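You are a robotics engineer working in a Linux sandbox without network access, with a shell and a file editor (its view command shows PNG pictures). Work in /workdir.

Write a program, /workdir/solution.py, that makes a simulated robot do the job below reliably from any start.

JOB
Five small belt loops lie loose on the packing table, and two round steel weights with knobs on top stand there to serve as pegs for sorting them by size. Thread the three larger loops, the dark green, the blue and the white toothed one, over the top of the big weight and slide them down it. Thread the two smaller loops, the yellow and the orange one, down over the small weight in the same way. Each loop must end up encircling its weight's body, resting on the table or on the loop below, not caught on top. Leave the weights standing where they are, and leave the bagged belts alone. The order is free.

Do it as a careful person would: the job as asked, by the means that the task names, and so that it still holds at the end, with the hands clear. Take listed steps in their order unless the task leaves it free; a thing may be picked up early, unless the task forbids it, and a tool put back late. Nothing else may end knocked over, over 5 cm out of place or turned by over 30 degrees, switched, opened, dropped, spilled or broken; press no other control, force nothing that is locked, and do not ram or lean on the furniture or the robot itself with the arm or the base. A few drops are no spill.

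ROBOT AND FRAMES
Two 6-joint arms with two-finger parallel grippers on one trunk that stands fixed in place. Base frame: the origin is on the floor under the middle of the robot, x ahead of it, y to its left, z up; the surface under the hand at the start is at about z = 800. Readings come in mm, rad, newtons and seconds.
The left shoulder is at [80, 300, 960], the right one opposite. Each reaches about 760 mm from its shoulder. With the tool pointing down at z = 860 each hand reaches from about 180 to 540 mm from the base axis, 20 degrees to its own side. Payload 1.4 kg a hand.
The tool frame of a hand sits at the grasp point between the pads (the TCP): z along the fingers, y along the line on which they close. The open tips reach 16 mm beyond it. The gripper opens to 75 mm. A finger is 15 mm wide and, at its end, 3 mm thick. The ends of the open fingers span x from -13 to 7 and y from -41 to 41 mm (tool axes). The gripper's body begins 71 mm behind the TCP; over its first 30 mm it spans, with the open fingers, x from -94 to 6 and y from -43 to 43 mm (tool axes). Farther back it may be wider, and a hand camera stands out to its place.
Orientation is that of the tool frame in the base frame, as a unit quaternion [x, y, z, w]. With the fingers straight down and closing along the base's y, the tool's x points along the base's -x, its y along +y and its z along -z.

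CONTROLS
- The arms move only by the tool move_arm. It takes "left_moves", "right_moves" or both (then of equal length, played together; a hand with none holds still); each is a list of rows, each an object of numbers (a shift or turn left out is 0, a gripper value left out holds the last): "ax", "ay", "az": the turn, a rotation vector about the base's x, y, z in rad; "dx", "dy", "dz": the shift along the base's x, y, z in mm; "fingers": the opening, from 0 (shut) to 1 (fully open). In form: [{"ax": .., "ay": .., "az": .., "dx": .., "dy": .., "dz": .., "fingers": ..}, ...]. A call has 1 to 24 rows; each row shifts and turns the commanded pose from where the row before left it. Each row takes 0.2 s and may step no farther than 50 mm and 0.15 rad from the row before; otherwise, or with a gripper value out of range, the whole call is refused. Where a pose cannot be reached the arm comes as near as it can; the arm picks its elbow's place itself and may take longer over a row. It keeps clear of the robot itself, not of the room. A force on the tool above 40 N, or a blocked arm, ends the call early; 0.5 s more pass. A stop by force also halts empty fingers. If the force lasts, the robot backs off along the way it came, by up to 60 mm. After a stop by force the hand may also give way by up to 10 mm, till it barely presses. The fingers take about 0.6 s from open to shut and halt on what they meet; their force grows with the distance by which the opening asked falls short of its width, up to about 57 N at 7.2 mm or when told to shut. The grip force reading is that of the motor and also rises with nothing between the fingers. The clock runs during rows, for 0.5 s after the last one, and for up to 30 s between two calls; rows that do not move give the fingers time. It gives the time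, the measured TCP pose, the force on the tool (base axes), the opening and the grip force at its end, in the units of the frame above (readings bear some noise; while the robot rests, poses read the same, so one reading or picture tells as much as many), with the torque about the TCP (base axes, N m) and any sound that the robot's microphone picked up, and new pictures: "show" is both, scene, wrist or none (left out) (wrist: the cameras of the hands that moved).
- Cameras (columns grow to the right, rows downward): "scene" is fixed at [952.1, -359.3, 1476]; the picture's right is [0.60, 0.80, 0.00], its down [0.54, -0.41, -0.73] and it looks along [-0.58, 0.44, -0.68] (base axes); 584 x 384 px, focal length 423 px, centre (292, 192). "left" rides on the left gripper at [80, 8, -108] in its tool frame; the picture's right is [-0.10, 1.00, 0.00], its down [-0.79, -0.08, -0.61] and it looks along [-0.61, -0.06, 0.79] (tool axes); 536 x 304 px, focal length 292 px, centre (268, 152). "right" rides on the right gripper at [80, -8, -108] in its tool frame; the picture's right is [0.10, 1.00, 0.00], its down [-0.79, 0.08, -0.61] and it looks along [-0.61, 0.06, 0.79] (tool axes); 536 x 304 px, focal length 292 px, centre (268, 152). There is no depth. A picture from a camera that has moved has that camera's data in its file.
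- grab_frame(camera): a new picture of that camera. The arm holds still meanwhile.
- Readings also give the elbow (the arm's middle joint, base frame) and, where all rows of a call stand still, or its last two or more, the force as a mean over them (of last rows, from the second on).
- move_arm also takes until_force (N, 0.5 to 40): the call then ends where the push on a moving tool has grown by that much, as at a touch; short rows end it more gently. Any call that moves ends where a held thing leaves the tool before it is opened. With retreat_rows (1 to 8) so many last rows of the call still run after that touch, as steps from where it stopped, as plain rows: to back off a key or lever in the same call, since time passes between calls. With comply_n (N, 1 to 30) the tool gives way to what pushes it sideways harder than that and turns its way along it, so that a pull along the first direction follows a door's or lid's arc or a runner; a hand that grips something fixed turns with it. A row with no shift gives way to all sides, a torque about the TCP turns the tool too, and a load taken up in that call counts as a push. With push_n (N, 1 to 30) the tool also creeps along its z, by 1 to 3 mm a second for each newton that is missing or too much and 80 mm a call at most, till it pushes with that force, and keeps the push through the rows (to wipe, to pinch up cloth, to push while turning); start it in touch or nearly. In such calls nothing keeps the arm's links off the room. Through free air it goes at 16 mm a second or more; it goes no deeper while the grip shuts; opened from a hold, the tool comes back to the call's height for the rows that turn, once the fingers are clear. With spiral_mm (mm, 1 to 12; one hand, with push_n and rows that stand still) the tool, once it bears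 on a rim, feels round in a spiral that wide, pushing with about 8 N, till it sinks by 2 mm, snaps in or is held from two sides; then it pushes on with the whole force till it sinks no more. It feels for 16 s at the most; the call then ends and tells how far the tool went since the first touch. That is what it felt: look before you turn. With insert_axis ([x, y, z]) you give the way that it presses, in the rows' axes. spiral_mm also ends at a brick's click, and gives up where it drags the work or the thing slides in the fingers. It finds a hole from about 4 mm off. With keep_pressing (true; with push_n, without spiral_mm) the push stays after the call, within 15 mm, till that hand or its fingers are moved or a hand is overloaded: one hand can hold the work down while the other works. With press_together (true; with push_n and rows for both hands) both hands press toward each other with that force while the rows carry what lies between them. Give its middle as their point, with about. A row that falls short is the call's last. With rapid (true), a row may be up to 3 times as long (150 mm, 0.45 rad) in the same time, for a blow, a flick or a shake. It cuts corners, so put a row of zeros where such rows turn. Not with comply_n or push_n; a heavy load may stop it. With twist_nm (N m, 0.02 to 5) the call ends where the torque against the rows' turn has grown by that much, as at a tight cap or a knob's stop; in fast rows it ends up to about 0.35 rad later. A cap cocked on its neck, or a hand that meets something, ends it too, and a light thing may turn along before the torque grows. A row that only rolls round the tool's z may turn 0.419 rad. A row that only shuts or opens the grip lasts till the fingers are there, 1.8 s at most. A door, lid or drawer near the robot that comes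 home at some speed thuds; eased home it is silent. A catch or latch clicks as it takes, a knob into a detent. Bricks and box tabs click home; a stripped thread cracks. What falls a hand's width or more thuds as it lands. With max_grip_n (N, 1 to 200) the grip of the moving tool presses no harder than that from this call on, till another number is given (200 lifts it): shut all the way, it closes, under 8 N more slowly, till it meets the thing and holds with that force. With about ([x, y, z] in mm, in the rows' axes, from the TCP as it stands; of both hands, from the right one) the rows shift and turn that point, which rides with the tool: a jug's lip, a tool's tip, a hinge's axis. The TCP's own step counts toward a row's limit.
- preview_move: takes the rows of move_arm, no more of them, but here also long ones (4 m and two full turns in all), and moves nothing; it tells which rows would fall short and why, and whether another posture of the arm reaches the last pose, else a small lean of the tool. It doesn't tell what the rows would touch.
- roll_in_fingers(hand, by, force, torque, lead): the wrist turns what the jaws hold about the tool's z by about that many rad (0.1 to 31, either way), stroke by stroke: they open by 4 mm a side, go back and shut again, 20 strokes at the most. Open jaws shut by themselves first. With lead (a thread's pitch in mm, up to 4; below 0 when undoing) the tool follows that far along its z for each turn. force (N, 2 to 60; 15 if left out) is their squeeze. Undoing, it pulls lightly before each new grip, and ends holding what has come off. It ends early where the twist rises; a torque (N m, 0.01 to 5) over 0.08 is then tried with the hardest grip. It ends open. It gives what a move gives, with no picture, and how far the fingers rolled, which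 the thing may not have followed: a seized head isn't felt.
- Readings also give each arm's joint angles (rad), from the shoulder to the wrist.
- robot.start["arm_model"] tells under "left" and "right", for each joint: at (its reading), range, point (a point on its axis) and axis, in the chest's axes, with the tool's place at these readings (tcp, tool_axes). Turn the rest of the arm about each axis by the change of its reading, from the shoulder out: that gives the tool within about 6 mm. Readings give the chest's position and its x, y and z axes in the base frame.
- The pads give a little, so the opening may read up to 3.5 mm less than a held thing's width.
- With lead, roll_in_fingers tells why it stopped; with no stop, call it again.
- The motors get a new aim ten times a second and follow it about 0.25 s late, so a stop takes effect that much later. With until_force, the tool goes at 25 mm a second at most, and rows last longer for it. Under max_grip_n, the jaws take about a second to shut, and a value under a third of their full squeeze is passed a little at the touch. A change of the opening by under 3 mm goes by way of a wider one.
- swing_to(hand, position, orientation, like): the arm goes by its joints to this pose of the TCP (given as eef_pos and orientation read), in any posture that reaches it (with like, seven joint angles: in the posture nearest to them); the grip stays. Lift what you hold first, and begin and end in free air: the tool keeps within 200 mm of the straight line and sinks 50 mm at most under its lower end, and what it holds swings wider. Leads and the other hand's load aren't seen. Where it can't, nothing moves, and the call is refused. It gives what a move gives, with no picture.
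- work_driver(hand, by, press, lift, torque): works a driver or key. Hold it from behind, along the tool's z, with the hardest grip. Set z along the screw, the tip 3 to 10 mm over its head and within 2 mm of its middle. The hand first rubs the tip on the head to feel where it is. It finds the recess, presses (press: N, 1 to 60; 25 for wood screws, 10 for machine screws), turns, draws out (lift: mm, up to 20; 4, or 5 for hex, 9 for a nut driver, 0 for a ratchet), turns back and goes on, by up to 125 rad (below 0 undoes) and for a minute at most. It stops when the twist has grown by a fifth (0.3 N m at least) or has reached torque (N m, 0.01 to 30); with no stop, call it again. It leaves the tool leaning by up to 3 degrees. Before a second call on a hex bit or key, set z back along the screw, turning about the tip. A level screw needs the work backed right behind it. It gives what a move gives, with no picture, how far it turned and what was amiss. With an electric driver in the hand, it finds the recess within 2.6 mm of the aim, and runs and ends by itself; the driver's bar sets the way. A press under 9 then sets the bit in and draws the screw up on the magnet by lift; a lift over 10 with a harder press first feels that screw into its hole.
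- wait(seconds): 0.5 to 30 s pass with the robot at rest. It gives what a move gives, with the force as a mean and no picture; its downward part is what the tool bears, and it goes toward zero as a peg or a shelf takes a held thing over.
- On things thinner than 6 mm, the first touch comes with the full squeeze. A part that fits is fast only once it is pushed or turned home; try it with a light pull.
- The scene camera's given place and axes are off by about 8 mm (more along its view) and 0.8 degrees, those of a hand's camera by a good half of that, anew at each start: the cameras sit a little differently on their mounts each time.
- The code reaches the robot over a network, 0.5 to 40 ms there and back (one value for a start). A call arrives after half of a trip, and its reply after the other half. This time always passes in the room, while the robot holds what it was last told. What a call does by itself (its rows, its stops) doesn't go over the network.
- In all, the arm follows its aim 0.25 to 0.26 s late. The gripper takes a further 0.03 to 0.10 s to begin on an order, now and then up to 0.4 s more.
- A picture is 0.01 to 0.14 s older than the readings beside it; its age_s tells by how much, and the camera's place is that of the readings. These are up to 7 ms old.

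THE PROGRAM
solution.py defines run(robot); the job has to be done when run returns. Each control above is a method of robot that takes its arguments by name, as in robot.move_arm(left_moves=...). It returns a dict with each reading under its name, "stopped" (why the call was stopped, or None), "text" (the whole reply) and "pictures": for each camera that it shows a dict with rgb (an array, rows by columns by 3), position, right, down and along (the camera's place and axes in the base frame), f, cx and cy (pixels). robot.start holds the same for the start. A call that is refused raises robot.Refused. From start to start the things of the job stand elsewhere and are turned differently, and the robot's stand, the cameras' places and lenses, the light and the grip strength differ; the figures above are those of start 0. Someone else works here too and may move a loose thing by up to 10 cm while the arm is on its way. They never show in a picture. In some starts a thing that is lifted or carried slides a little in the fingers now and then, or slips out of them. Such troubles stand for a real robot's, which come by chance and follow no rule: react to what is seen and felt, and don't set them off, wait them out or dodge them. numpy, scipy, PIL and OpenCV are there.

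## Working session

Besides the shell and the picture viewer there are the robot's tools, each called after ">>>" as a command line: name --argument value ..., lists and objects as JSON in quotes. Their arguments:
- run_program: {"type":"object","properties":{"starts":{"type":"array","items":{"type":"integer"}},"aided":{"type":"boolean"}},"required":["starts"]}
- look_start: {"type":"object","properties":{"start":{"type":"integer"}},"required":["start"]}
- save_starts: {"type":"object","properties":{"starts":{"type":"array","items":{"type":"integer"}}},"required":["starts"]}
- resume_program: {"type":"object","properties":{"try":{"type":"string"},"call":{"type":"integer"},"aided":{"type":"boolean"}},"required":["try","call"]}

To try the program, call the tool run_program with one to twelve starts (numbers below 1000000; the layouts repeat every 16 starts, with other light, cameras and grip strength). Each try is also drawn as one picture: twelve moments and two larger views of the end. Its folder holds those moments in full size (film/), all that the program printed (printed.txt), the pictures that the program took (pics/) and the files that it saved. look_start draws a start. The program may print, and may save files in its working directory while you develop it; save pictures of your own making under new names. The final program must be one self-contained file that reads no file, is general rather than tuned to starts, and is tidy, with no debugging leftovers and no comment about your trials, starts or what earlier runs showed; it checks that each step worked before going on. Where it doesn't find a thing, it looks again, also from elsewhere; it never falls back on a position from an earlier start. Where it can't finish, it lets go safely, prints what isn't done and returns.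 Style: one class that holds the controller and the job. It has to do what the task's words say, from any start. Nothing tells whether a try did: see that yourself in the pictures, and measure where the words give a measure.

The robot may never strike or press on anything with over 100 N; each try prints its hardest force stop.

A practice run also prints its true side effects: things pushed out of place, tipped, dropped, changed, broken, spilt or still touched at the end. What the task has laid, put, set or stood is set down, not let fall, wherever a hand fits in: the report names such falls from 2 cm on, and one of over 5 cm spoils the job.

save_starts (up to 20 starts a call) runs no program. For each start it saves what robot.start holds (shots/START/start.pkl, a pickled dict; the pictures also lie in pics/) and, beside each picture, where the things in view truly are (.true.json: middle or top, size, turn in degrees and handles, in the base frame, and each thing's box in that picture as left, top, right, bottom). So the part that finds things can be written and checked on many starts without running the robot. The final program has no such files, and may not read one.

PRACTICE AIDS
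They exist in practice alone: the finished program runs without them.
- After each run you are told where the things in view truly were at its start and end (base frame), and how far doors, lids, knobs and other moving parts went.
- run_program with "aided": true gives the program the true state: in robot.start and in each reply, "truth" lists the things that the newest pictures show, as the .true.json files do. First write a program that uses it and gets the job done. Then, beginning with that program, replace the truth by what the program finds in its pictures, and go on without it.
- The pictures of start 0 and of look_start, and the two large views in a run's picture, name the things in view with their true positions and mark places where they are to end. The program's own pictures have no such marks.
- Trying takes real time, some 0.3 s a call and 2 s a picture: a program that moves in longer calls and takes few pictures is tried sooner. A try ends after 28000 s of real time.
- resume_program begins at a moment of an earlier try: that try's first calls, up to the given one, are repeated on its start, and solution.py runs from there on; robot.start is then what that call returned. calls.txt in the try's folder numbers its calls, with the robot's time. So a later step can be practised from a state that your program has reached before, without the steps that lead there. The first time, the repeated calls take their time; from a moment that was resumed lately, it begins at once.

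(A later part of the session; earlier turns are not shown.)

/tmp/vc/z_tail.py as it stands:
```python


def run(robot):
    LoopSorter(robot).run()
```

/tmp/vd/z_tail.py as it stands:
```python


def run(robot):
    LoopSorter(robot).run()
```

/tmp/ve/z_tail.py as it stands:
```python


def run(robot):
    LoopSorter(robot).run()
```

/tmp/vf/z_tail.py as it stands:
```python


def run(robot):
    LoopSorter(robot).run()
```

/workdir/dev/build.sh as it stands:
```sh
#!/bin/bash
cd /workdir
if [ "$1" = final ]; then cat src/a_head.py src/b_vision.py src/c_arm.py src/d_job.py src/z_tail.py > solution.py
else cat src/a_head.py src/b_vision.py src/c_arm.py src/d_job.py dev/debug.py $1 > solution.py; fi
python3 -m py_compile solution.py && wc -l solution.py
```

>>> run_program --starts '[100,101,102,103,104,105,106,107,108,109,110,111]' --aided false

```text
start 100: the program ran to its end; ended at 229 s after 140 calls; force stops 0; side effects: none; picture: runs/028_start100/film.png
truly, at the start (base frame, mm): 60 mm flat belt middle [391.0, 122.0, 806.0], turned -33.0 degrees; check weight middle [575.0, 204.0, 819.0], turned -29.0 degrees; 54 mm flat belt middle [449.0, 365.0, 804.0], turned -152.0 degrees; 90 mm timing belt middle [422.0, 14.0, 808.0], turned -71.0 degrees; check weight middle [553.0, 99.0, 833.0], turned 131.0 degrees; 90 mm flat belt middle [418.0, -128.0, 808.0], turned -91.0 degrees; green belt middle [624.0, -116.0, 806.0], turned -7.0 degrees; packing list middle [790.0, 330.0, 800.0], its own corners [[736.0, 213.0, 800.0], [918.0, 318.0, 801.0], [844.0, 447.0, 800.0], [662.0, 342.0, 800.0]], 100% lying open; bag of belts middle [751.0, -512.0, 890.0], turned 93.0 degrees
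truly, at the end (base frame, mm): 60 mm flat belt middle [572.0, 202.0, 813.0], turned 9.0 degrees; check weight middle [576.0, 200.0, 819.0], turned -28.0 degrees; 54 mm flat belt middle [578.0, 203.0, 804.0], turned -169.0 degrees; 90 mm timing belt middle [548.0, 104.0, 824.0], turned -48.0 degrees; check weight middle [553.0, 99.0, 833.0], turned 130.0 degrees; 90 mm flat belt middle [552.0, 106.0, 808.0], turned -78.0 degrees; green belt middle [553.0, 101.0, 850.0], turned -1.0 degrees
Done: the blue loop lies round the body of the big weight.
Done: the white loop lies round the body of the big weight.
Done: the orange loop lies round the body of the small weight.
Done: the yellow loop lies round the body of the small weight.
Not done in full: the green loop lies round the neck of the big weight, on its shoulder. Its hole is narrower than the body.

start 101: the program ran to its end; ended at 223 s after 137 calls; force stops 0; side effects: none; picture: runs/028_start101/film.png
truly, at the start (base frame, mm): 60 mm flat belt middle [463.0, 91.0, 806.0], turned 177.0 degrees; check weight middle [564.0, 226.0, 819.0], turned -21.0 degrees; 54 mm flat belt middle [498.0, 348.0, 804.0], turned -107.0 degrees; 90 mm timing belt middle [446.0, -28.0, 808.0], turned 41.0 degrees; check weight middle [567.0, 16.0, 833.0], turned -90.0 degrees; 90 mm flat belt middle [470.0, -159.0, 808.0], turned 30.0 degrees; green belt middle [630.0, -181.0, 806.0], turned -83.0 degrees
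truly, at the end (base frame, mm): 60 mm flat belt middle [566.0, 222.0, 814.0], turned -169.0 degrees; check weight middle [565.0, 216.0, 819.0], turned -21.0 degrees; 54 mm flat belt middle [566.0, 219.0, 804.0], turned -113.0 degrees; 90 mm timing belt middle [567.0, 20.0, 824.0], turned 51.0 degrees; check weight middle [568.0, 13.0, 833.0], turned -90.0 degrees; 90 mm flat belt middle [564.0, 19.0, 808.0], turned 40.0 degrees; green belt middle [568.0, 18.0, 850.0], turned -76.0 degrees
Done: the blue loop lies round the body of the big weight.
Done: the white loop lies round the body of the big weight.
Done: the orange loop lies round the body of the small weight.
Done: the yellow loop lies round the body of the small weight.
Not done in full: the green loop lies round the neck of the big weight, on its shoulder. Its hole is narrower than the body.

start 102: the program ran to its end; ended at 227 s after 147 calls; force stops 0; side effects: none; picture: runs/028_start102/film.png
truly, at the start (base frame, mm): 60 mm flat belt middle [447.0, 7.0, 806.0], turned -78.0 degrees; check weight middle [631.0, 130.0, 819.0], turned 3.0 degrees; 54 mm flat belt middle [465.0, 171.0, 804.0], turned 45.0 degrees; 90 mm timing belt middle [466.0, -126.0, 808.0], turned 8.0 degrees; check weight middle [609.0, -88.0, 833.0], turned 73.0 degrees; 90 mm flat belt middle [425.0, -241.0, 808.0], turned 71.0 degrees; green belt middle [617.0, -242.0, 806.0], turned 80.0 degrees
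truly, at the end (base frame, mm): 60 mm flat belt middle [633.0, 133.0, 814.0], turned -60.0 degrees; check weight middle [631.0, 129.0, 819.0], turned -1.0 degrees; 54 mm flat belt middle [630.0, 133.0, 804.0], turned 44.0 degrees; 90 mm timing belt middle [605.0, -86.0, 824.0], turned 41.0 degrees; check weight middle [609.0, -88.0, 833.0], turned 73.0 degrees; 90 mm flat belt middle [603.0, -86.0, 808.0], turned 94.0 degrees; green belt middle [609.0, -83.0, 850.0], turned 95.0 degrees
Done: the blue loop lies round the body of the big weight.
Done: the white loop lies round the body of the big weight.
Done: the orange loop lies round the body of the small weight.
Done: the yellow loop lies round the body of the small weight.
Not done in full: the green loop lies round the neck of the big weight, on its shoulder. Its hole is narrower than the body.

start 103: the program ran to its end; ended at 214 s after 129 calls; force stops 0; side effects: none; picture: runs/028_start103/film.png
truly, at the start (base frame, mm): 60 mm flat belt middle [383.0, 90.0, 806.0], turned -113.0 degrees; check weight middle [466.0, 110.0, 819.0], turned 90.0 degrees; 54 mm flat belt middle [377.0, 322.0, 804.0], turned -71.0 degrees; 90 mm timing belt middle [412.0, -68.0, 808.0], turned 127.0 degrees; check weight middle [545.0, -40.0, 833.0], turned 98.0 degrees; 90 mm flat belt middle [432.0, -205.0, 808.0], turned 87.0 degrees; green belt middle [658.0, -166.0, 806.0], turned -148.0 degrees; packing list middle [740.0, 280.0, 800.0], its own corners [[686.0, 163.0, 800.0], [868.0, 268.0, 801.0], [794.0, 397.0, 800.0], [612.0, 292.0, 800.0]], 100% lying open; bag of belts middle [701.0, -562.0, 890.0], turned 93.0 degrees; roll of clear tape middle [640.0, 660.0, 830.0], turned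 90.0 degrees
truly, at the end (base frame, mm): 60 mm flat belt middle [464.0, 109.0, 814.0], turned -49.0 degrees; check weight middle [467.0, 104.0, 819.0], turned 91.0 degrees; 54 mm flat belt middle [465.0, 108.0, 804.0], turned -52.0 degrees; 90 mm timing belt middle [541.0, -39.0, 824.0], turned 131.0 degrees; check weight middle [546.0, -41.0, 833.0], turned 99.0 degrees; 90 mm flat belt middle [539.0, -39.0, 808.0], turned 112.0 degrees; green belt middle [545.0, -44.0, 850.0], turned -97.0 degrees
Done: the blue loop lies round the body of the big weight.
Done: the white loop lies round the body of the big weight.
Done: the orange loop lies round the body of the small weight.
Done: the yellow loop lies round the body of the small weight.
Not done in full: the green loop lies round the neck of the big weight, on its shoulder. Its hole is narrower than the body.

start 104: the program ran to its end; ended at 234 s after 135 calls; force stops 0; side effects: none; picture: runs/028_start104/film.png
truly, at the start (base frame, mm): 60 mm flat belt middle [355.0, 78.0, 806.0], turned -78.0 degrees; check weight middle [449.0, 201.0, 819.0], turned 158.0 degrees; 54 mm flat belt middle [350.0, 309.0, 804.0], turned 123.0 degrees; 90 mm timing belt middle [326.0, -44.0, 808.0], turned 122.0 degrees; check weight middle [466.0, -48.0, 833.0], turned -63.0 degrees; 90 mm flat belt middle [400.0, -160.0, 808.0], turned 90.0 degrees; green belt middle [541.0, -226.0, 806.0], turned 143.0 degrees; packing list middle [740.0, 330.0, 800.0], its own corners [[686.0, 213.0, 800.0], [868.0, 318.0, 801.0], [794.0, 447.0, 800.0], [612.0, 342.0, 800.0]], 100% lying open; bag of belts middle [701.0, -512.0, 890.0], turned 93.0 degrees
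truly, at the end (base frame, mm): 60 mm flat belt middle [444.0, 206.0, 814.0], turned -66.0 degrees; check weight middle [449.0, 204.0, 819.0], turned 163.0 degrees; 54 mm flat belt middle [447.0, 202.0, 804.0], turned 101.0 degrees; 90 mm timing belt middle [460.0, -48.0, 824.0], turned 146.0 degrees; check weight middle [466.0, -48.0, 833.0], turned -63.0 degrees; 90 mm flat belt middle [458.0, -50.0, 808.0], turned 147.0 degrees; green belt middle [462.0, -48.0, 850.0], turned 177.0 degrees
Done: the blue loop lies round the body of the big weight.
Done: the white loop lies round the body of the big weight.
Done: the orange loop lies round the body of the small weight.
Done: the yellow loop lies round the body of the small weight.
Not done in full: the green loop lies round the neck of the big weight, on its shoulder. Its hole is narrower than the body.

start 105: the program ran to its end; ended at 223 s after 139 calls; force stops 0; side effects: none; picture: runs/028_start105/film.png
truly, at the start (base frame, mm): 60 mm flat belt middle [581.0, 111.0, 806.0], turned -148.0 degrees; check weight middle [605.0, 237.0, 819.0], turned -44.0 degrees; 54 mm flat belt middle [469.0, 342.0, 804.0], turned -47.0 degrees; 90 mm timing belt middle [499.0, 4.0, 808.0], turned 164.0 degrees; check weight middle [606.0, -30.0, 833.0], turned 74.0 degrees; 90 mm flat belt middle [459.0, -124.0, 808.0], turned 170.0 degrees; green belt middle [698.0, -137.0, 806.0], turned -115.0 degrees
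truly, at the end (base frame, mm): 60 mm flat belt middle [603.0, 227.0, 813.0], turned -131.0 degrees; check weight middle [604.0, 231.0, 819.0], turned -44.0 degrees; 54 mm flat belt middle [607.0, 234.0, 804.0], turned -69.0 degrees; 90 mm timing belt middle [606.0, -37.0, 824.0], turned 139.0 degrees; check weight middle [606.0, -30.0, 833.0], turned 75.0 degrees; 90 mm flat belt middle [604.0, -36.0, 808.0], turned 168.0 degrees; green belt middle [605.0, -29.0, 850.0], turned -98.0 degrees
Done: the blue loop lies round the body of the big weight.
Done: the white loop lies round the body of the big weight.
Done: the orange loop lies round the body of the small weight.
Done: the yellow loop lies round the body of the small weight.
Not done in full: the green loop lies round the neck of the big weight, on its shoulder. Its hole is narrower than the body.

start 106: the program ran to its end; ended at 291 s after 181 calls; force stops 0; side effects: none; picture: runs/028_start106/film.png
truly, at the start (base frame, mm): 60 mm flat belt middle [483.0, 44.0, 806.0], turned 32.0 degrees; check weight middle [590.0, 176.0, 819.0], turned -81.0 degrees; 54 mm flat belt middle [417.0, 225.0, 804.0], turned -140.0 degrees; 90 mm timing belt middle [490.0, -70.0, 808.0], turned -83.0 degrees; check weight middle [581.0, -89.0, 833.0], turned 178.0 degrees; 90 mm flat belt middle [501.0, -193.0, 808.0], turned -29.0 degrees; green belt middle [670.0, -154.0, 806.0], turned -6.0 degrees; packing list middle [790.0, 280.0, 800.0], its own corners [[736.0, 163.0, 800.0], [918.0, 268.0, 801.0], [844.0, 397.0, 800.0], [662.0, 292.0, 800.0]], 100% lying open
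truly, at the end (base frame, mm): 60 mm flat belt middle [586.0, 168.0, 814.0], turned 28.0 degrees; check weight middle [592.0, 170.0, 819.0], turned -78.0 degrees; 54 mm flat belt middle [593.0, 167.0, 804.0], turned -123.0 degrees; 90 mm timing belt middle [575.0, -88.0, 808.0], turned -79.0 degrees; check weight middle [582.0, -89.0, 833.0], turned 178.0 degrees; 90 mm flat belt middle [581.0, -95.0, 824.0], turned -37.0 degrees; green belt middle [583.0, -91.0, 850.0], turned -51.0 degrees
Setback: the fingers did not close on the wall of the blue loop.
Done: the blue loop lies round the body of the big weight.
Done: the white loop lies round the body of the big weight.
Done: the orange loop lies round the body of the small weight.
Done: the yellow loop lies round the body of the small weight.
Not done in full: the green loop lies round the neck of the big weight, on its shoulder. Its hole is narrower than the body.

start 107: the program ran to its end; ended at 225 s after 138 calls; force stops 0; side effects: none; picture: runs/028_start107/film.png
truly, at the start (base frame, mm): 60 mm flat belt middle [334.0, 149.0, 806.0], turned -54.0 degrees; check weight middle [470.0, 253.0, 819.0], turned 36.0 degrees; 54 mm flat belt middle [390.0, 338.0, 804.0], turned -66.0 degrees; 90 mm timing belt middle [343.0, -37.0, 808.0], turned -168.0 degrees; check weight middle [467.0, 68.0, 833.0], turned -40.0 degrees; 90 mm flat belt middle [384.0, -155.0, 808.0], turned 118.0 degrees; green belt middle [614.0, -95.0, 806.0], turned -160.0 degrees; packing list middle [740.0, 330.0, 800.0], its own corners [[686.0, 213.0, 800.0], [868.0, 318.0, 801.0], [794.0, 447.0, 800.0], [612.0, 342.0, 800.0]], 100% lying open; bag of belts middle [701.0, -512.0, 890.0], turned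 93.0 degrees
truly, at the end (base frame, mm): 60 mm flat belt middle [469.0, 255.0, 814.0], turned -39.0 degrees; check weight middle [470.0, 262.0, 819.0], turned 37.0 degrees; 54 mm flat belt middle [469.0, 258.0, 804.0], turned -75.0 degrees; 90 mm timing belt middle [462.0, 73.0, 824.0], turned -97.0 degrees; check weight middle [467.0, 68.0, 833.0], turned -40.0 degrees; 90 mm flat belt middle [468.0, 62.0, 808.0], turned 129.0 degrees; green belt middle [466.0, 67.0, 850.0], turned 169.0 degrees
Done: the blue loop lies round the body of the big weight.
Done: the white loop lies round the body of the big weight.
Done: the orange loop lies round the body of the small weight.
Done: the yellow loop lies round the body of the small weight.
Not done in full: the green loop lies round the neck of the big weight, on its shoulder. Its hole is narrower than the body.

start 108: the program ran to its end; ended at 231 s after 146 calls; force stops 0; side effects: none; picture: runs/028_start108/film.png
truly, at the start (base frame, mm): 60 mm flat belt middle [406.0, 80.0, 806.0], turned -41.0 degrees; check weight middle [532.0, 142.0, 819.0], turned 9.0 degrees; 54 mm flat belt middle [471.0, 231.0, 804.0], turned 46.0 degrees; 90 mm timing belt middle [379.0, -34.0, 808.0], turned -73.0 degrees; check weight middle [527.0, 33.0, 833.0], turned 150.0 degrees; 90 mm flat belt middle [459.0, -182.0, 808.0], turned 23.0 degrees; green belt middle [602.0, -149.0, 806.0], turned 97.0 degrees; packing list middle [740.0, 280.0, 800.0], its own corners [[686.0, 163.0, 800.0], [868.0, 268.0, 801.0], [794.0, 397.0, 800.0], [612.0, 292.0, 800.0]], 100% lying open; bag of belts middle [701.0, -562.0, 890.0], turned 93.0 degrees; roll of clear tape middle [640.0, 660.0, 830.0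], turned 90.0 degrees
truly, at the end (base frame, mm): 60 mm flat belt middle [533.0, 139.0, 814.0], turned -19.0 degrees; check weight middle [532.0, 133.0, 819.0], turned 8.0 degrees; 54 mm flat belt middle [531.0, 137.0, 804.0], turned 65.0 degrees; 90 mm timing belt middle [520.0, 35.0, 824.0], turned -83.0 degrees; check weight middle [527.0, 32.0, 833.0], turned 150.0 degrees; 90 mm flat belt middle [526.0, 27.0, 808.0], turned 17.0 degrees; green belt middle [526.0, 35.0, 850.0], turned 110.0 degrees
Setback: the green loop caught on the big weight.
Done: the blue loop lies round the body of the big weight.
Done: the white loop lies round the body of the big weight.
Done: the orange loop lies round the body of the small weight.
Done: the yellow loop lies round the body of the small weight.
Not done in full: the green loop lies round the neck of the big weight, on its shoulder. Its hole is narrower than the body.

start 109: the program ran to its end; ended at 345 s after 199 calls; force stops 7, the hardest at 40 N; side effects: none; picture: runs/028_start109/film.png
truly, at the start (base frame, mm): 60 mm flat belt middle [486.0, 117.0, 806.0], turned 104.0 degrees; check weight middle [572.0, 146.0, 819.0], turned 63.0 degrees; 54 mm flat belt middle [391.0, 205.0, 804.0], turned 33.0 degrees; 90 mm timing belt middle [431.0, -48.0, 808.0], turned 160.0 degrees; check weight middle [549.0, 15.0, 833.0], turned -64.0 degrees; 90 mm flat belt middle [450.0, -160.0, 808.0], turned 90.0 degrees; green belt middle [624.0, -162.0, 806.0], turned 27.0 degrees; bag of belts middle [751.0, -512.0, 890.0], turned 93.0 degrees
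truly, at the end (base frame, mm): 60 mm flat belt middle [571.0, 148.0, 814.0], turned 84.0 degrees; check weight middle [572.0, 147.0, 819.0], turned 63.0 degrees; 54 mm flat belt middle [568.0, 145.0, 804.0], turned 39.0 degrees; 90 mm timing belt middle [548.0, 17.0, 824.0], turned 173.0 degrees; check weight middle [550.0, 13.0, 833.0], turned -64.0 degrees; 90 mm flat belt middle [544.0, 10.0, 808.0], turned 82.0 degrees; green belt middle [552.0, 13.0, 850.0], turned 84.0 degrees
Setback: stopped in row 7 (left hand): the force on the tool passed its limit at 40 N (the readings are from after the stop); the commanded pose is now the measured one.
Setback: stopped in row 6 (left hand): the force on the tool passed its limit at 40 N (the readings are from after the stop); the commanded pose is now the measured one.
Setback: stopped in row 7 (left hand): the force on the tool passed its limit at 40 N (the readings are from after the stop); the commanded pose is now the measured one.
Setback: stopped in row 7 (left hand): the force on the tool passed its limit at 40 N (the readings are from after the stop); the commanded pose is now the measured one.
Setback: stopped in row 7 (left hand): the force on the tool passed its limit at 40 N (the readings are from after the stop); the commanded pose is now the measured one.
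Setback: stopped in row 7 (left hand): the force on the tool passed its limit at 40 N (the readings are from after the stop); the commanded pose is now the measured one.
Setback: stopped in row 7 (left hand): the force on the tool passed its limit at 40 N (the readings are from after the stop); the commanded pose is now the measured one.
Done: the blue loop lies round the body of the big weight.
Done: the white loop lies round the body of the big weight.
Done: the orange loop lies round the body of the small weight.
Done: the yellow loop lies round the body of the small weight.
Not done in full: the green loop lies round the neck of the big weight, on its shoulder. Its hole is narrower than the body.

start 110: the program ran to its end; ended at 345 s after 213 calls; force stops 0; side effects: none; picture: runs/028_start110/film.png
truly, at the start (base frame, mm): 60 mm flat belt middle [489.0, 103.0, 806.0], turned 173.0 degrees; check weight middle [580.0, 147.0, 819.0], turned -154.0 degrees; 54 mm flat belt middle [405.0, 198.0, 804.0], turned -142.0 degrees; 90 mm timing belt middle [475.0, -24.0, 808.0], turned -29.0 degrees; check weight middle [597.0, 7.0, 833.0], turned 95.0 degrees; 90 mm flat belt middle [397.0, -179.0, 808.0], turned -74.0 degrees; green belt middle [620.0, -173.0, 806.0], turned 68.0 degrees; packing list middle [790.0, 280.0, 800.0], its own corners [[736.0, 163.0, 800.0], [918.0, 268.0, 801.0], [844.0, 397.0, 800.0], [662.0, 292.0, 800.0]], 100% lying open
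truly, at the end (base frame, mm): 60 mm flat belt middle [581.0, 151.0, 814.0], turned 153.0 degrees; check weight middle [585.0, 154.0, 819.0], turned -156.0 degrees; 54 mm flat belt middle [584.0, 152.0, 804.0], turned -146.0 degrees; 90 mm timing belt middle [592.0, 8.0, 824.0], turned -22.0 degrees; check weight middle [599.0, 6.0, 833.0], turned 95.0 degrees; 90 mm flat belt middle [591.0, 8.0, 808.0], turned -68.0 degrees; green belt middle [598.0, 6.0, 850.0], turned 102.0 degrees
Setback: the big weight is out of reach with this grip.
Setback: the green loop caught on the big weight.
Setback: the green loop caught on the big weight.
Setback: the green loop caught on the big weight.
Done: the blue loop lies round the body of the big weight.
Done: the white loop lies round the body of the big weight.
Done: the orange loop lies round the body of the small weight.
Done: the yellow loop lies round the body of the small weight.
Not done in full: the green loop lies round the neck of the big weight, on its shoulder. Its hole is narrower than the body.

start 111: the program ran to its end; ended at 237 s after 149 calls; force stops 0; side effects: none; picture: runs/028_start111/film.png
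truly, at the start (base frame, mm): 60 mm flat belt middle [388.0, 111.0, 806.0], turned -130.0 degrees; check weight middle [490.0, 223.0, 819.0], turned 2.0 degrees; 54 mm flat belt middle [415.0, 240.0, 804.0], turned 99.0 degrees; 90 mm timing belt middle [444.0, 7.0, 808.0], turned -166.0 degrees; check weight middle [574.0, 38.0, 833.0], turned 135.0 degrees; 90 mm flat belt middle [439.0, -139.0, 808.0], turned 169.0 degrees; green belt middle [702.0, -144.0, 806.0], turned 62.0 degrees; packing list middle [790.0, 330.0, 800.0], its own corners [[736.0, 213.0, 800.0], [918.0, 318.0, 801.0], [844.0, 447.0, 800.0], [662.0, 342.0, 800.0]], 100% lying open; bag of belts middle [751.0, -512.0, 890.0], turned 93.0 degrees
truly, at the end (base frame, mm): 60 mm flat belt middle [491.0, 221.0, 814.0], turned -132.0 degrees; check weight middle [491.0, 227.0, 819.0], turned 1.0 degrees; 54 mm flat belt middle [489.0, 226.0, 804.0], turned 96.0 degrees; 90 mm timing belt middle [569.0, 37.0, 824.0], turned -171.0 degrees; check weight middle [576.0, 38.0, 833.0], turned 135.0 degrees; 90 mm flat belt middle [571.0, 40.0, 808.0], turned -161.0 degrees; green belt middle [576.0, 43.0, 850.0], turned 86.0 degrees
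Setback: the yellow loop is not under the hand.
Done: the blue loop lies round the body of the big weight.
Done: the white loop lies round the body of the big weight.
Done: the orange loop lies round the body of the small weight.
Done: the yellow loop lies round the body of the small weight.
Not done in full: the green loop lies round the neck of the big weight, on its shoulder. Its hole is narrower than the body.
```

```bash
cd /workdir; cp solution.py dev/solution_028.py; ls runs/028_start109 runs/028_start109/pics | head -80; cut -c1-220 runs/028_start109/calls.txt | sed -n 1,200p
```

```text
runs/028_start109:
calls.txt
film
film.png
pics
printed.txt
solution.py

runs/028_start109/pics:
000_left.json
000_left.png
000_right.json
000_right.png
000_scene.json
000_scene.png
006_scene.json
006_scene.png
008_right.json
008_right.png
013_right.json
013_right.png
020_right.json
020_right.png
024_right.json
024_right.png
029_right.json
029_right.png
031_right.json
031_right.png
036_right.json
036_right.png
039_right.json
039_right.png
043_left.json
043_left.png
047_left.json
047_left.png
056_left.json
056_left.png
060_left.json
060_left.png
062_left.json
062_left.png
065_left.json
065_left.png
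067_left.json
067_left.png
072_left.json
072_left.png
075_left.json
075_left.png
079_left.json
079_left.png
085_left.json
085_left.png
089_left.json
089_left.png
095_left.json
095_left.png
099_left.json
099_left.png
105_left.json
105_left.png
109_left.json
109_left.png
115_left.json
115_left.png
118_left.json
118_left.png
124_left.json
124_left.png
128_left.json
128_left.png
134_left.json
134_left.png
137_left.json
137_left.png
143_left.json
143_left.png
147_left.json
1 1.2 s move_arm
2 3.0 s move_arm
3 4.1 s move_arm
4 5.8 s move_arm
5 5.8 s grab_frame
6 10.8 s move_arm
7 11.5 s move_arm
8 15.2 s move_arm
9 16.9 s move_arm
10 17.6 s move_arm
11 20.1 s move_arm
12 21.2 s move_arm
13 22.4 s move_arm
14 24.7 s move_arm
15 26.4 s move_arm
16 27.1 s move_arm
17 30.8 s move_arm
18 31.9 s move_arm
19 32.6 s move_arm
20 34.7 s move_arm
21 35.6 s move_arm
22 37.2 s move_arm
23 37.9 s move_arm
24 40.7 s move_arm
25 41.4 s move_arm
26 43.1 s move_arm
27 45.0 s move_arm
28 46.6 s move_arm
29 47.3 s move_arm
30 50.6 s move_arm
31 51.3 s move_arm
32 56.0 s move_arm
33 59.7 s move_arm
34 60.5 s move_arm
35 63.0 s move_arm
36 64.7 s move_arm
37 65.4 s move_arm
38 66.9 s move_arm
39 69.0 s move_arm
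40 70.2 s move_arm
41 71.3 s move_arm
42 73.7 s move_arm
43 74.8 s move_arm
44 75.5 s move_arm
45 78.9 s move_arm
46 79.9 s move_arm
47 80.6 s move_arm
48 82.8 s move_arm
49 83.5 s move_arm
50 86.0 s move_arm
51 86.7 s move_arm
52 89.2 s move_arm
53 90.0 s move_arm
54 92.0 s move_arm
55 93.7 s move_arm
56 95.7 s move_arm
57 96.4 s move_arm
58 100.2 s move_arm
59 100.9 s move_arm
60 104.5 s move_arm
61 106.5 s move_arm
62 107.2 s move_arm
63 108.6 s move_arm
64 110.5 s move_arm
65 112.9 s move_arm
66 115.7 s move_arm
67 116.4 s move_arm
68 120.0 s move_arm
69 121.9 s move_arm
70 122.7 s move_arm
71 124.1 s move_arm
72 125.7 s move_arm
73 128.1 s move_arm
74 130.8 s move_arm
75 131.5 s move_arm
76 135.1 s move_arm
77 137.1 s move_arm
78 137.8 s move_arm
79 139.2 s move_arm
80 141.2 s move_arm
81 143.6 s move_arm
82 146.3 s move_arm
83 147.1 s move_arm
84 150.6 s move_arm
85 152.6 s move_arm
86 153.3 s move_arm
87 154.6 s move_arm
88 156.5 s move_arm
89 158.6 s move_arm
90 161.4 s move_arm
91 162.1 s move_arm
92 165.7 s move_arm
93 167.7 s move_arm
94 168.4 s move_arm
95 169.8 s move_arm
96 171.8 s move_arm
97 173.9 s move_arm
98 176.7 s move_arm
99 177.4 s move_arm
100 181.0 s move_arm
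101 183.0 s move_arm
102 183.7 s move_arm
103 185.2 s move_arm
104 187.1 s move_arm
105 189.3 s move_arm
106 192.2 s move_arm
107 193.0 s move_arm
108 196.7 s move_arm
109 198.6 s move_arm
110 199.3 s move_arm
111 200.8 s move_arm
112 202.6 s move_arm
113 204.8 s move_arm
114 207.5 s move_arm
115 208.2 s move_arm
116 211.8 s move_arm
117 213.8 s move_arm
118 214.5 s move_arm
119 215.8 s move_arm
120 217.4 s move_arm
121 218.5 s move_arm
122 220.7 s move_arm
123 222.4 s move_arm
124 223.1 s move_arm
125 230.2 s move_arm
126 230.9 s move_arm
127 234.5 s move_arm
128 236.2 s move_arm
129 236.9 s move_arm
130 238.5 s move_arm
131 239.2 s move_arm
132 241.0 s move_arm
133 241.9 s move_arm
134 243.3 s move_arm
135 244.0 s move_arm
136 246.2 s move_arm
137 246.9 s move_arm
138 248.5 s move_arm
139 250.6 s move_arm
140 253.1 s move_arm
141 253.8 s move_arm
142 256.6 s move_arm
143 257.3 s move_arm
144 259.7 s move_arm
145 261.4 s move_arm
146 262.1 s move_arm
147 264.4 s move_arm
148 265.3 s move_arm
149 266.6 s move_arm
150 268.9 s move_arm
151 270.9 s move_arm
152 271.6 s move_arm
153 274.6 s move_arm
154 276.2 s move_arm
155 276.9 s move_arm
156 278.6 s move_arm
157 279.3 s move_arm
158 281.6 s move_arm
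159 282.4 s move_arm
160 284.2 s move_arm
161 284.9 s move_arm
162 286.5 s move_arm
163 288.7 s move_arm
164 290.6 s move_arm
165 291.4 s move_arm
166 295.5 s move_arm
167 298.4 s move_arm
168 299.1 s move_arm
169 302.3 s move_arm
170 304.0 s move_arm
171 304.8 s move_arm
172 306.9 s move_arm
173 307.8 s move_arm
174 308.8 s move_arm
175 309.7 s move_arm
176 310.6 s move_arm
177 311.6 s move_arm
178 312.5 s move_arm
179 313.5 s move_arm
180 314.8 s move_arm
181 317.0 s move_arm
182 320.1 s move_arm
183 320.9 s move_arm
184 322.4 s move_arm
185 324.2 s move_arm
186 325.3 s move_arm
187 326.1 s move_arm
188 327.6 s move_arm
189 328.3 s move_arm
190 330.4 s move_arm
191 331.1 s move_arm
192 333.1 s move_arm
193 334.2 s move_arm
194 335.0 s move_arm
195 336.7 s move_arm
196 338.2 s move_arm
197 339.8 s move_arm
198 340.5 s move_arm
199 344.9 s move_arm
```

View /workdir/runs/028_start109/film.png

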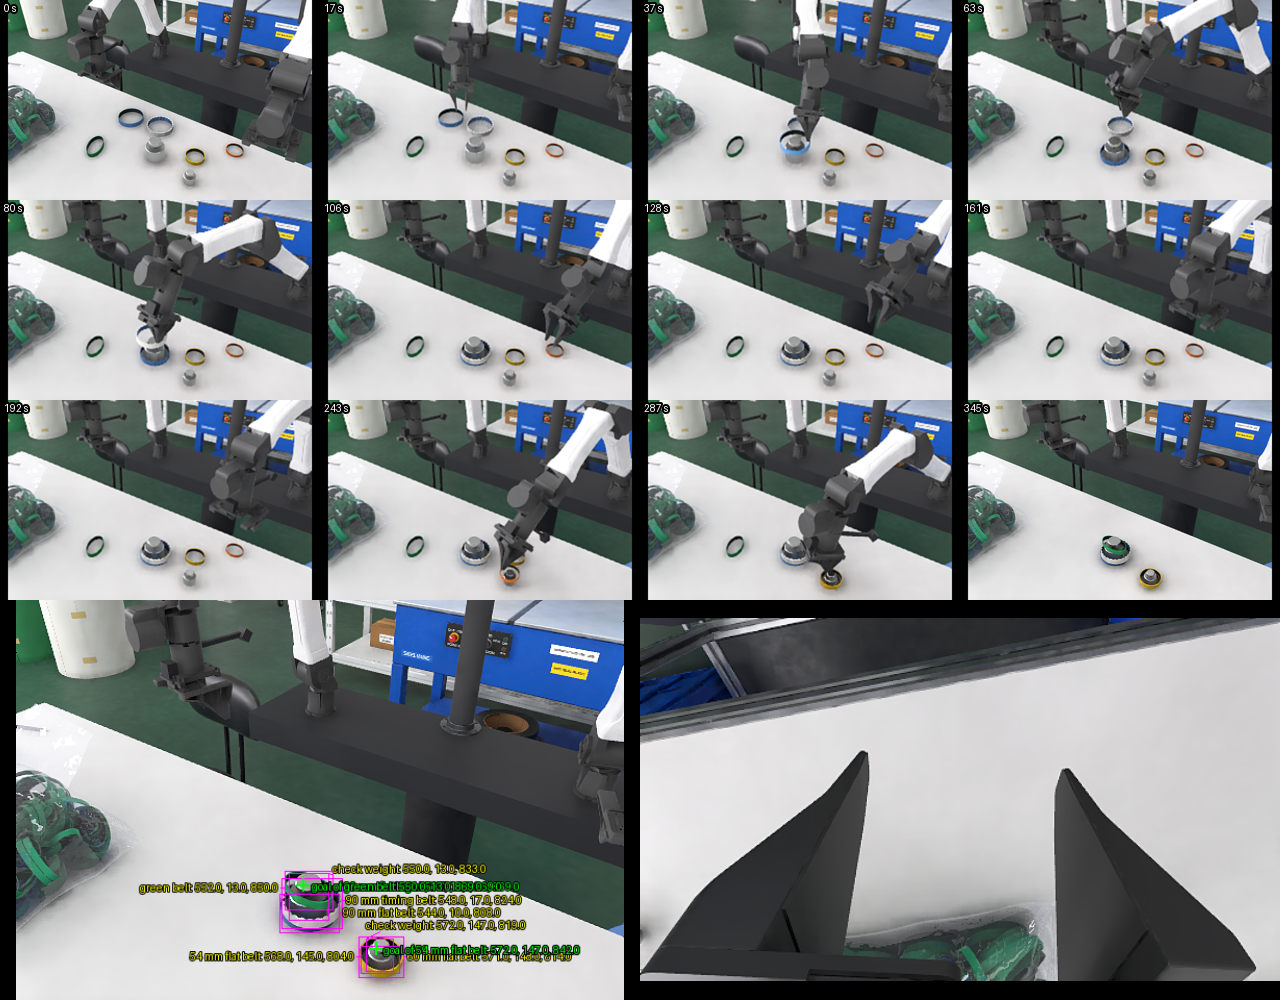

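```bash
cd /workdir; dev/build.sh; cat dev/tr.sh
```

```text
1112 solution.py
#!/bin/bash
# tr.sh run start from to
awk -v a=${3:-0} -v b=${4:-9999} '$1>=a && $1<=b' /workdir/runs/$1_start$2/trace.txt | sed -e 's/  */ /g' -e 's/\[ /[/g' -e 's/ \]/]/g' | cut -c1-${5:-150}
```

>>> run_program --starts '[109,110,106,111]' --aided true

```text
start 109: the program ran to its end; ended at 262 s after 157 calls; force stops 1, the hardest at 40 N; side effects: none; picture: runs/029_start109/film.png
truly, at the start (base frame, mm): 60 mm flat belt middle [486.0, 117.0, 806.0], turned 104.0 degrees; check weight middle [572.0, 146.0, 819.0], turned 63.0 degrees; 54 mm flat belt middle [391.0, 205.0, 804.0], turned 33.0 degrees; 90 mm timing belt middle [431.0, -48.0, 808.0], turned 160.0 degrees; check weight middle [549.0, 15.0, 833.0], turned -64.0 degrees; 90 mm flat belt middle [450.0, -160.0, 808.0], turned 90.0 degrees; green belt middle [624.0, -162.0, 806.0], turned 27.0 degrees; bag of belts middle [751.0, -512.0, 890.0], turned 93.0 degrees
truly, at the end (base frame, mm): 60 mm flat belt middle [573.0, 147.0, 814.0], turned 102.0 degrees; check weight middle [575.0, 152.0, 819.0], turned 63.0 degrees; 54 mm flat belt middle [572.0, 150.0, 804.0], turned 46.0 degrees; 90 mm timing belt middle [549.0, 16.0, 824.0], turned 171.0 degrees; check weight middle [550.0, 14.0, 833.0], turned -65.0 degrees; 90 mm flat belt middle [544.0, 10.0, 808.0], turned 113.0 degrees; green belt middle [550.0, 10.0, 850.0], turned 70.0 degrees
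Setback: the blue loop is not under the hand.
Setback: stopped in row 7 (left hand): the force on the tool passed its limit at 40 N (the readings are from after the stop); the commanded pose is now the measured one.
Done: the blue loop lies round the body of the big weight.
Done: the white loop lies round the body of the big weight.
Done: the orange loop lies round the body of the small weight.
Done: the yellow loop lies round the body of the small weight.
Not done in full: the green loop lies round the neck of the big weight, on its shoulder. Its hole is narrower than the body.

start 110: the program ran to its end; ended at 220 s after 140 calls; force stops 0; side effects: none; picture: runs/029_start110/film.png
truly, at the start (base frame, mm): 60 mm flat belt middle [489.0, 103.0, 806.0], turned 173.0 degrees; check weight middle [580.0, 147.0, 819.0], turned -154.0 degrees; 54 mm flat belt middle [405.0, 198.0, 804.0], turned -142.0 degrees; 90 mm timing belt middle [475.0, -24.0, 808.0], turned -29.0 degrees; check weight middle [597.0, 7.0, 833.0], turned 95.0 degrees; 90 mm flat belt middle [397.0, -179.0, 808.0], turned -74.0 degrees; green belt middle [620.0, -173.0, 806.0], turned 68.0 degrees; packing list middle [790.0, 280.0, 800.0], its own corners [[736.0, 163.0, 800.0], [918.0, 268.0, 801.0], [844.0, 397.0, 800.0], [662.0, 292.0, 800.0]], 100% lying open
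truly, at the end (base frame, mm): 60 mm flat belt middle [581.0, 155.0, 814.0], turned -175.0 degrees; check weight middle [582.0, 149.0, 819.0], turned -153.0 degrees; 54 mm flat belt middle [579.0, 146.0, 804.0], turned -144.0 degrees; 90 mm timing belt middle [591.0, 9.0, 824.0], turned -20.0 degrees; check weight middle [598.0, 7.0, 833.0], turned 95.0 degrees; 90 mm flat belt middle [590.0, 8.0, 808.0], turned -69.0 degrees; green belt middle [596.0, 15.0, 850.0], turned 103.0 degrees
Done: the blue loop lies round the body of the big weight.
Done: the white loop lies round the body of the big weight.
Done: the orange loop lies round the body of the small weight.
Done: the yellow loop lies round the body of the small weight.
Not done in full: the green loop lies round the neck of the big weight, on its shoulder. Its hole is narrower than the body.

start 106: the program ran to its end; ended at 235 s after 149 calls; force stops 0; side effects: none; picture: runs/029_start106/film.png
truly, at the start (base frame, mm): 60 mm flat belt middle [483.0, 44.0, 806.0], turned 32.0 degrees; check weight middle [590.0, 176.0, 819.0], turned -81.0 degrees; 54 mm flat belt middle [417.0, 225.0, 804.0], turned -140.0 degrees; 90 mm timing belt middle [490.0, -70.0, 808.0], turned -83.0 degrees; check weight middle [581.0, -89.0, 833.0], turned 178.0 degrees; 90 mm flat belt middle [501.0, -193.0, 808.0], turned -29.0 degrees; green belt middle [670.0, -154.0, 806.0], turned -6.0 degrees; packing list middle [790.0, 280.0, 800.0], its own corners [[736.0, 163.0, 800.0], [918.0, 268.0, 801.0], [844.0, 397.0, 800.0], [662.0, 292.0, 800.0]], 100% lying open
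truly, at the end (base frame, mm): 60 mm flat belt middle [588.0, 172.0, 814.0], turned 57.0 degrees; check weight middle [591.0, 167.0, 819.0], turned -79.0 degrees; 54 mm flat belt middle [590.0, 170.0, 804.0], turned -124.0 degrees; 90 mm timing belt middle [581.0, -92.0, 808.0], turned -98.0 degrees; check weight middle [581.0, -88.0, 833.0], turned 178.0 degrees; 90 mm flat belt middle [573.0, -86.0, 824.0], turned -18.0 degrees; green belt middle [584.0, -89.0, 850.0], turned -33.0 degrees
Setback: the green loop caught on the big weight.
Done: the blue loop lies round the body of the big weight.
Done: the white loop lies round the body of the big weight.
Done: the orange loop lies round the body of the small weight.
Done: the yellow loop lies round the body of the small weight.
Not done in full: the green loop lies round the neck of the big weight, on its shoulder. Its hole is narrower than the body.

start 111: the program ran to its end; ended at 238 s after 157 calls; force stops 0; side effects: none; picture: runs/029_start111/film.png
truly, at the start (base frame, mm): 60 mm flat belt middle [388.0, 111.0, 806.0], turned -130.0 degrees; check weight middle [490.0, 223.0, 819.0], turned 2.0 degrees; 54 mm flat belt middle [415.0, 240.0, 804.0], turned 99.0 degrees; 90 mm timing belt middle [444.0, 7.0, 808.0], turned -166.0 degrees; check weight middle [574.0, 38.0, 833.0], turned 135.0 degrees; 90 mm flat belt middle [439.0, -139.0, 808.0], turned 169.0 degrees; green belt middle [702.0, -144.0, 806.0], turned 62.0 degrees; packing list middle [790.0, 330.0, 800.0], its own corners [[736.0, 213.0, 800.0], [918.0, 318.0, 801.0], [844.0, 447.0, 800.0], [662.0, 342.0, 800.0]], 100% lying open; bag of belts middle [751.0, -512.0, 890.0], turned 93.0 degrees
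truly, at the end (base frame, mm): 60 mm flat belt middle [488.0, 223.0, 814.0], turned -121.0 degrees; check weight middle [491.0, 227.0, 819.0], turned 2.0 degrees; 54 mm flat belt middle [491.0, 224.0, 804.0], turned 93.0 degrees; 90 mm timing belt middle [571.0, 35.0, 824.0], turned -162.0 degrees; check weight middle [575.0, 38.0, 833.0], turned 134.0 degrees; 90 mm flat belt middle [572.0, 43.0, 808.0], turned -162.0 degrees; green belt middle [576.0, 40.0, 850.0], turned 82.0 degrees
Setback: the green loop caught on the big weight.
Done: the blue loop lies round the body of the big weight.
Done: the white loop lies round the body of the big weight.
Done: the orange loop lies round the body of the small weight.
Done: the yellow loop lies round the body of the small weight.
Not done in full: the green loop lies round the neck of the big weight, on its shoulder. Its hole is narrower than the body.
```

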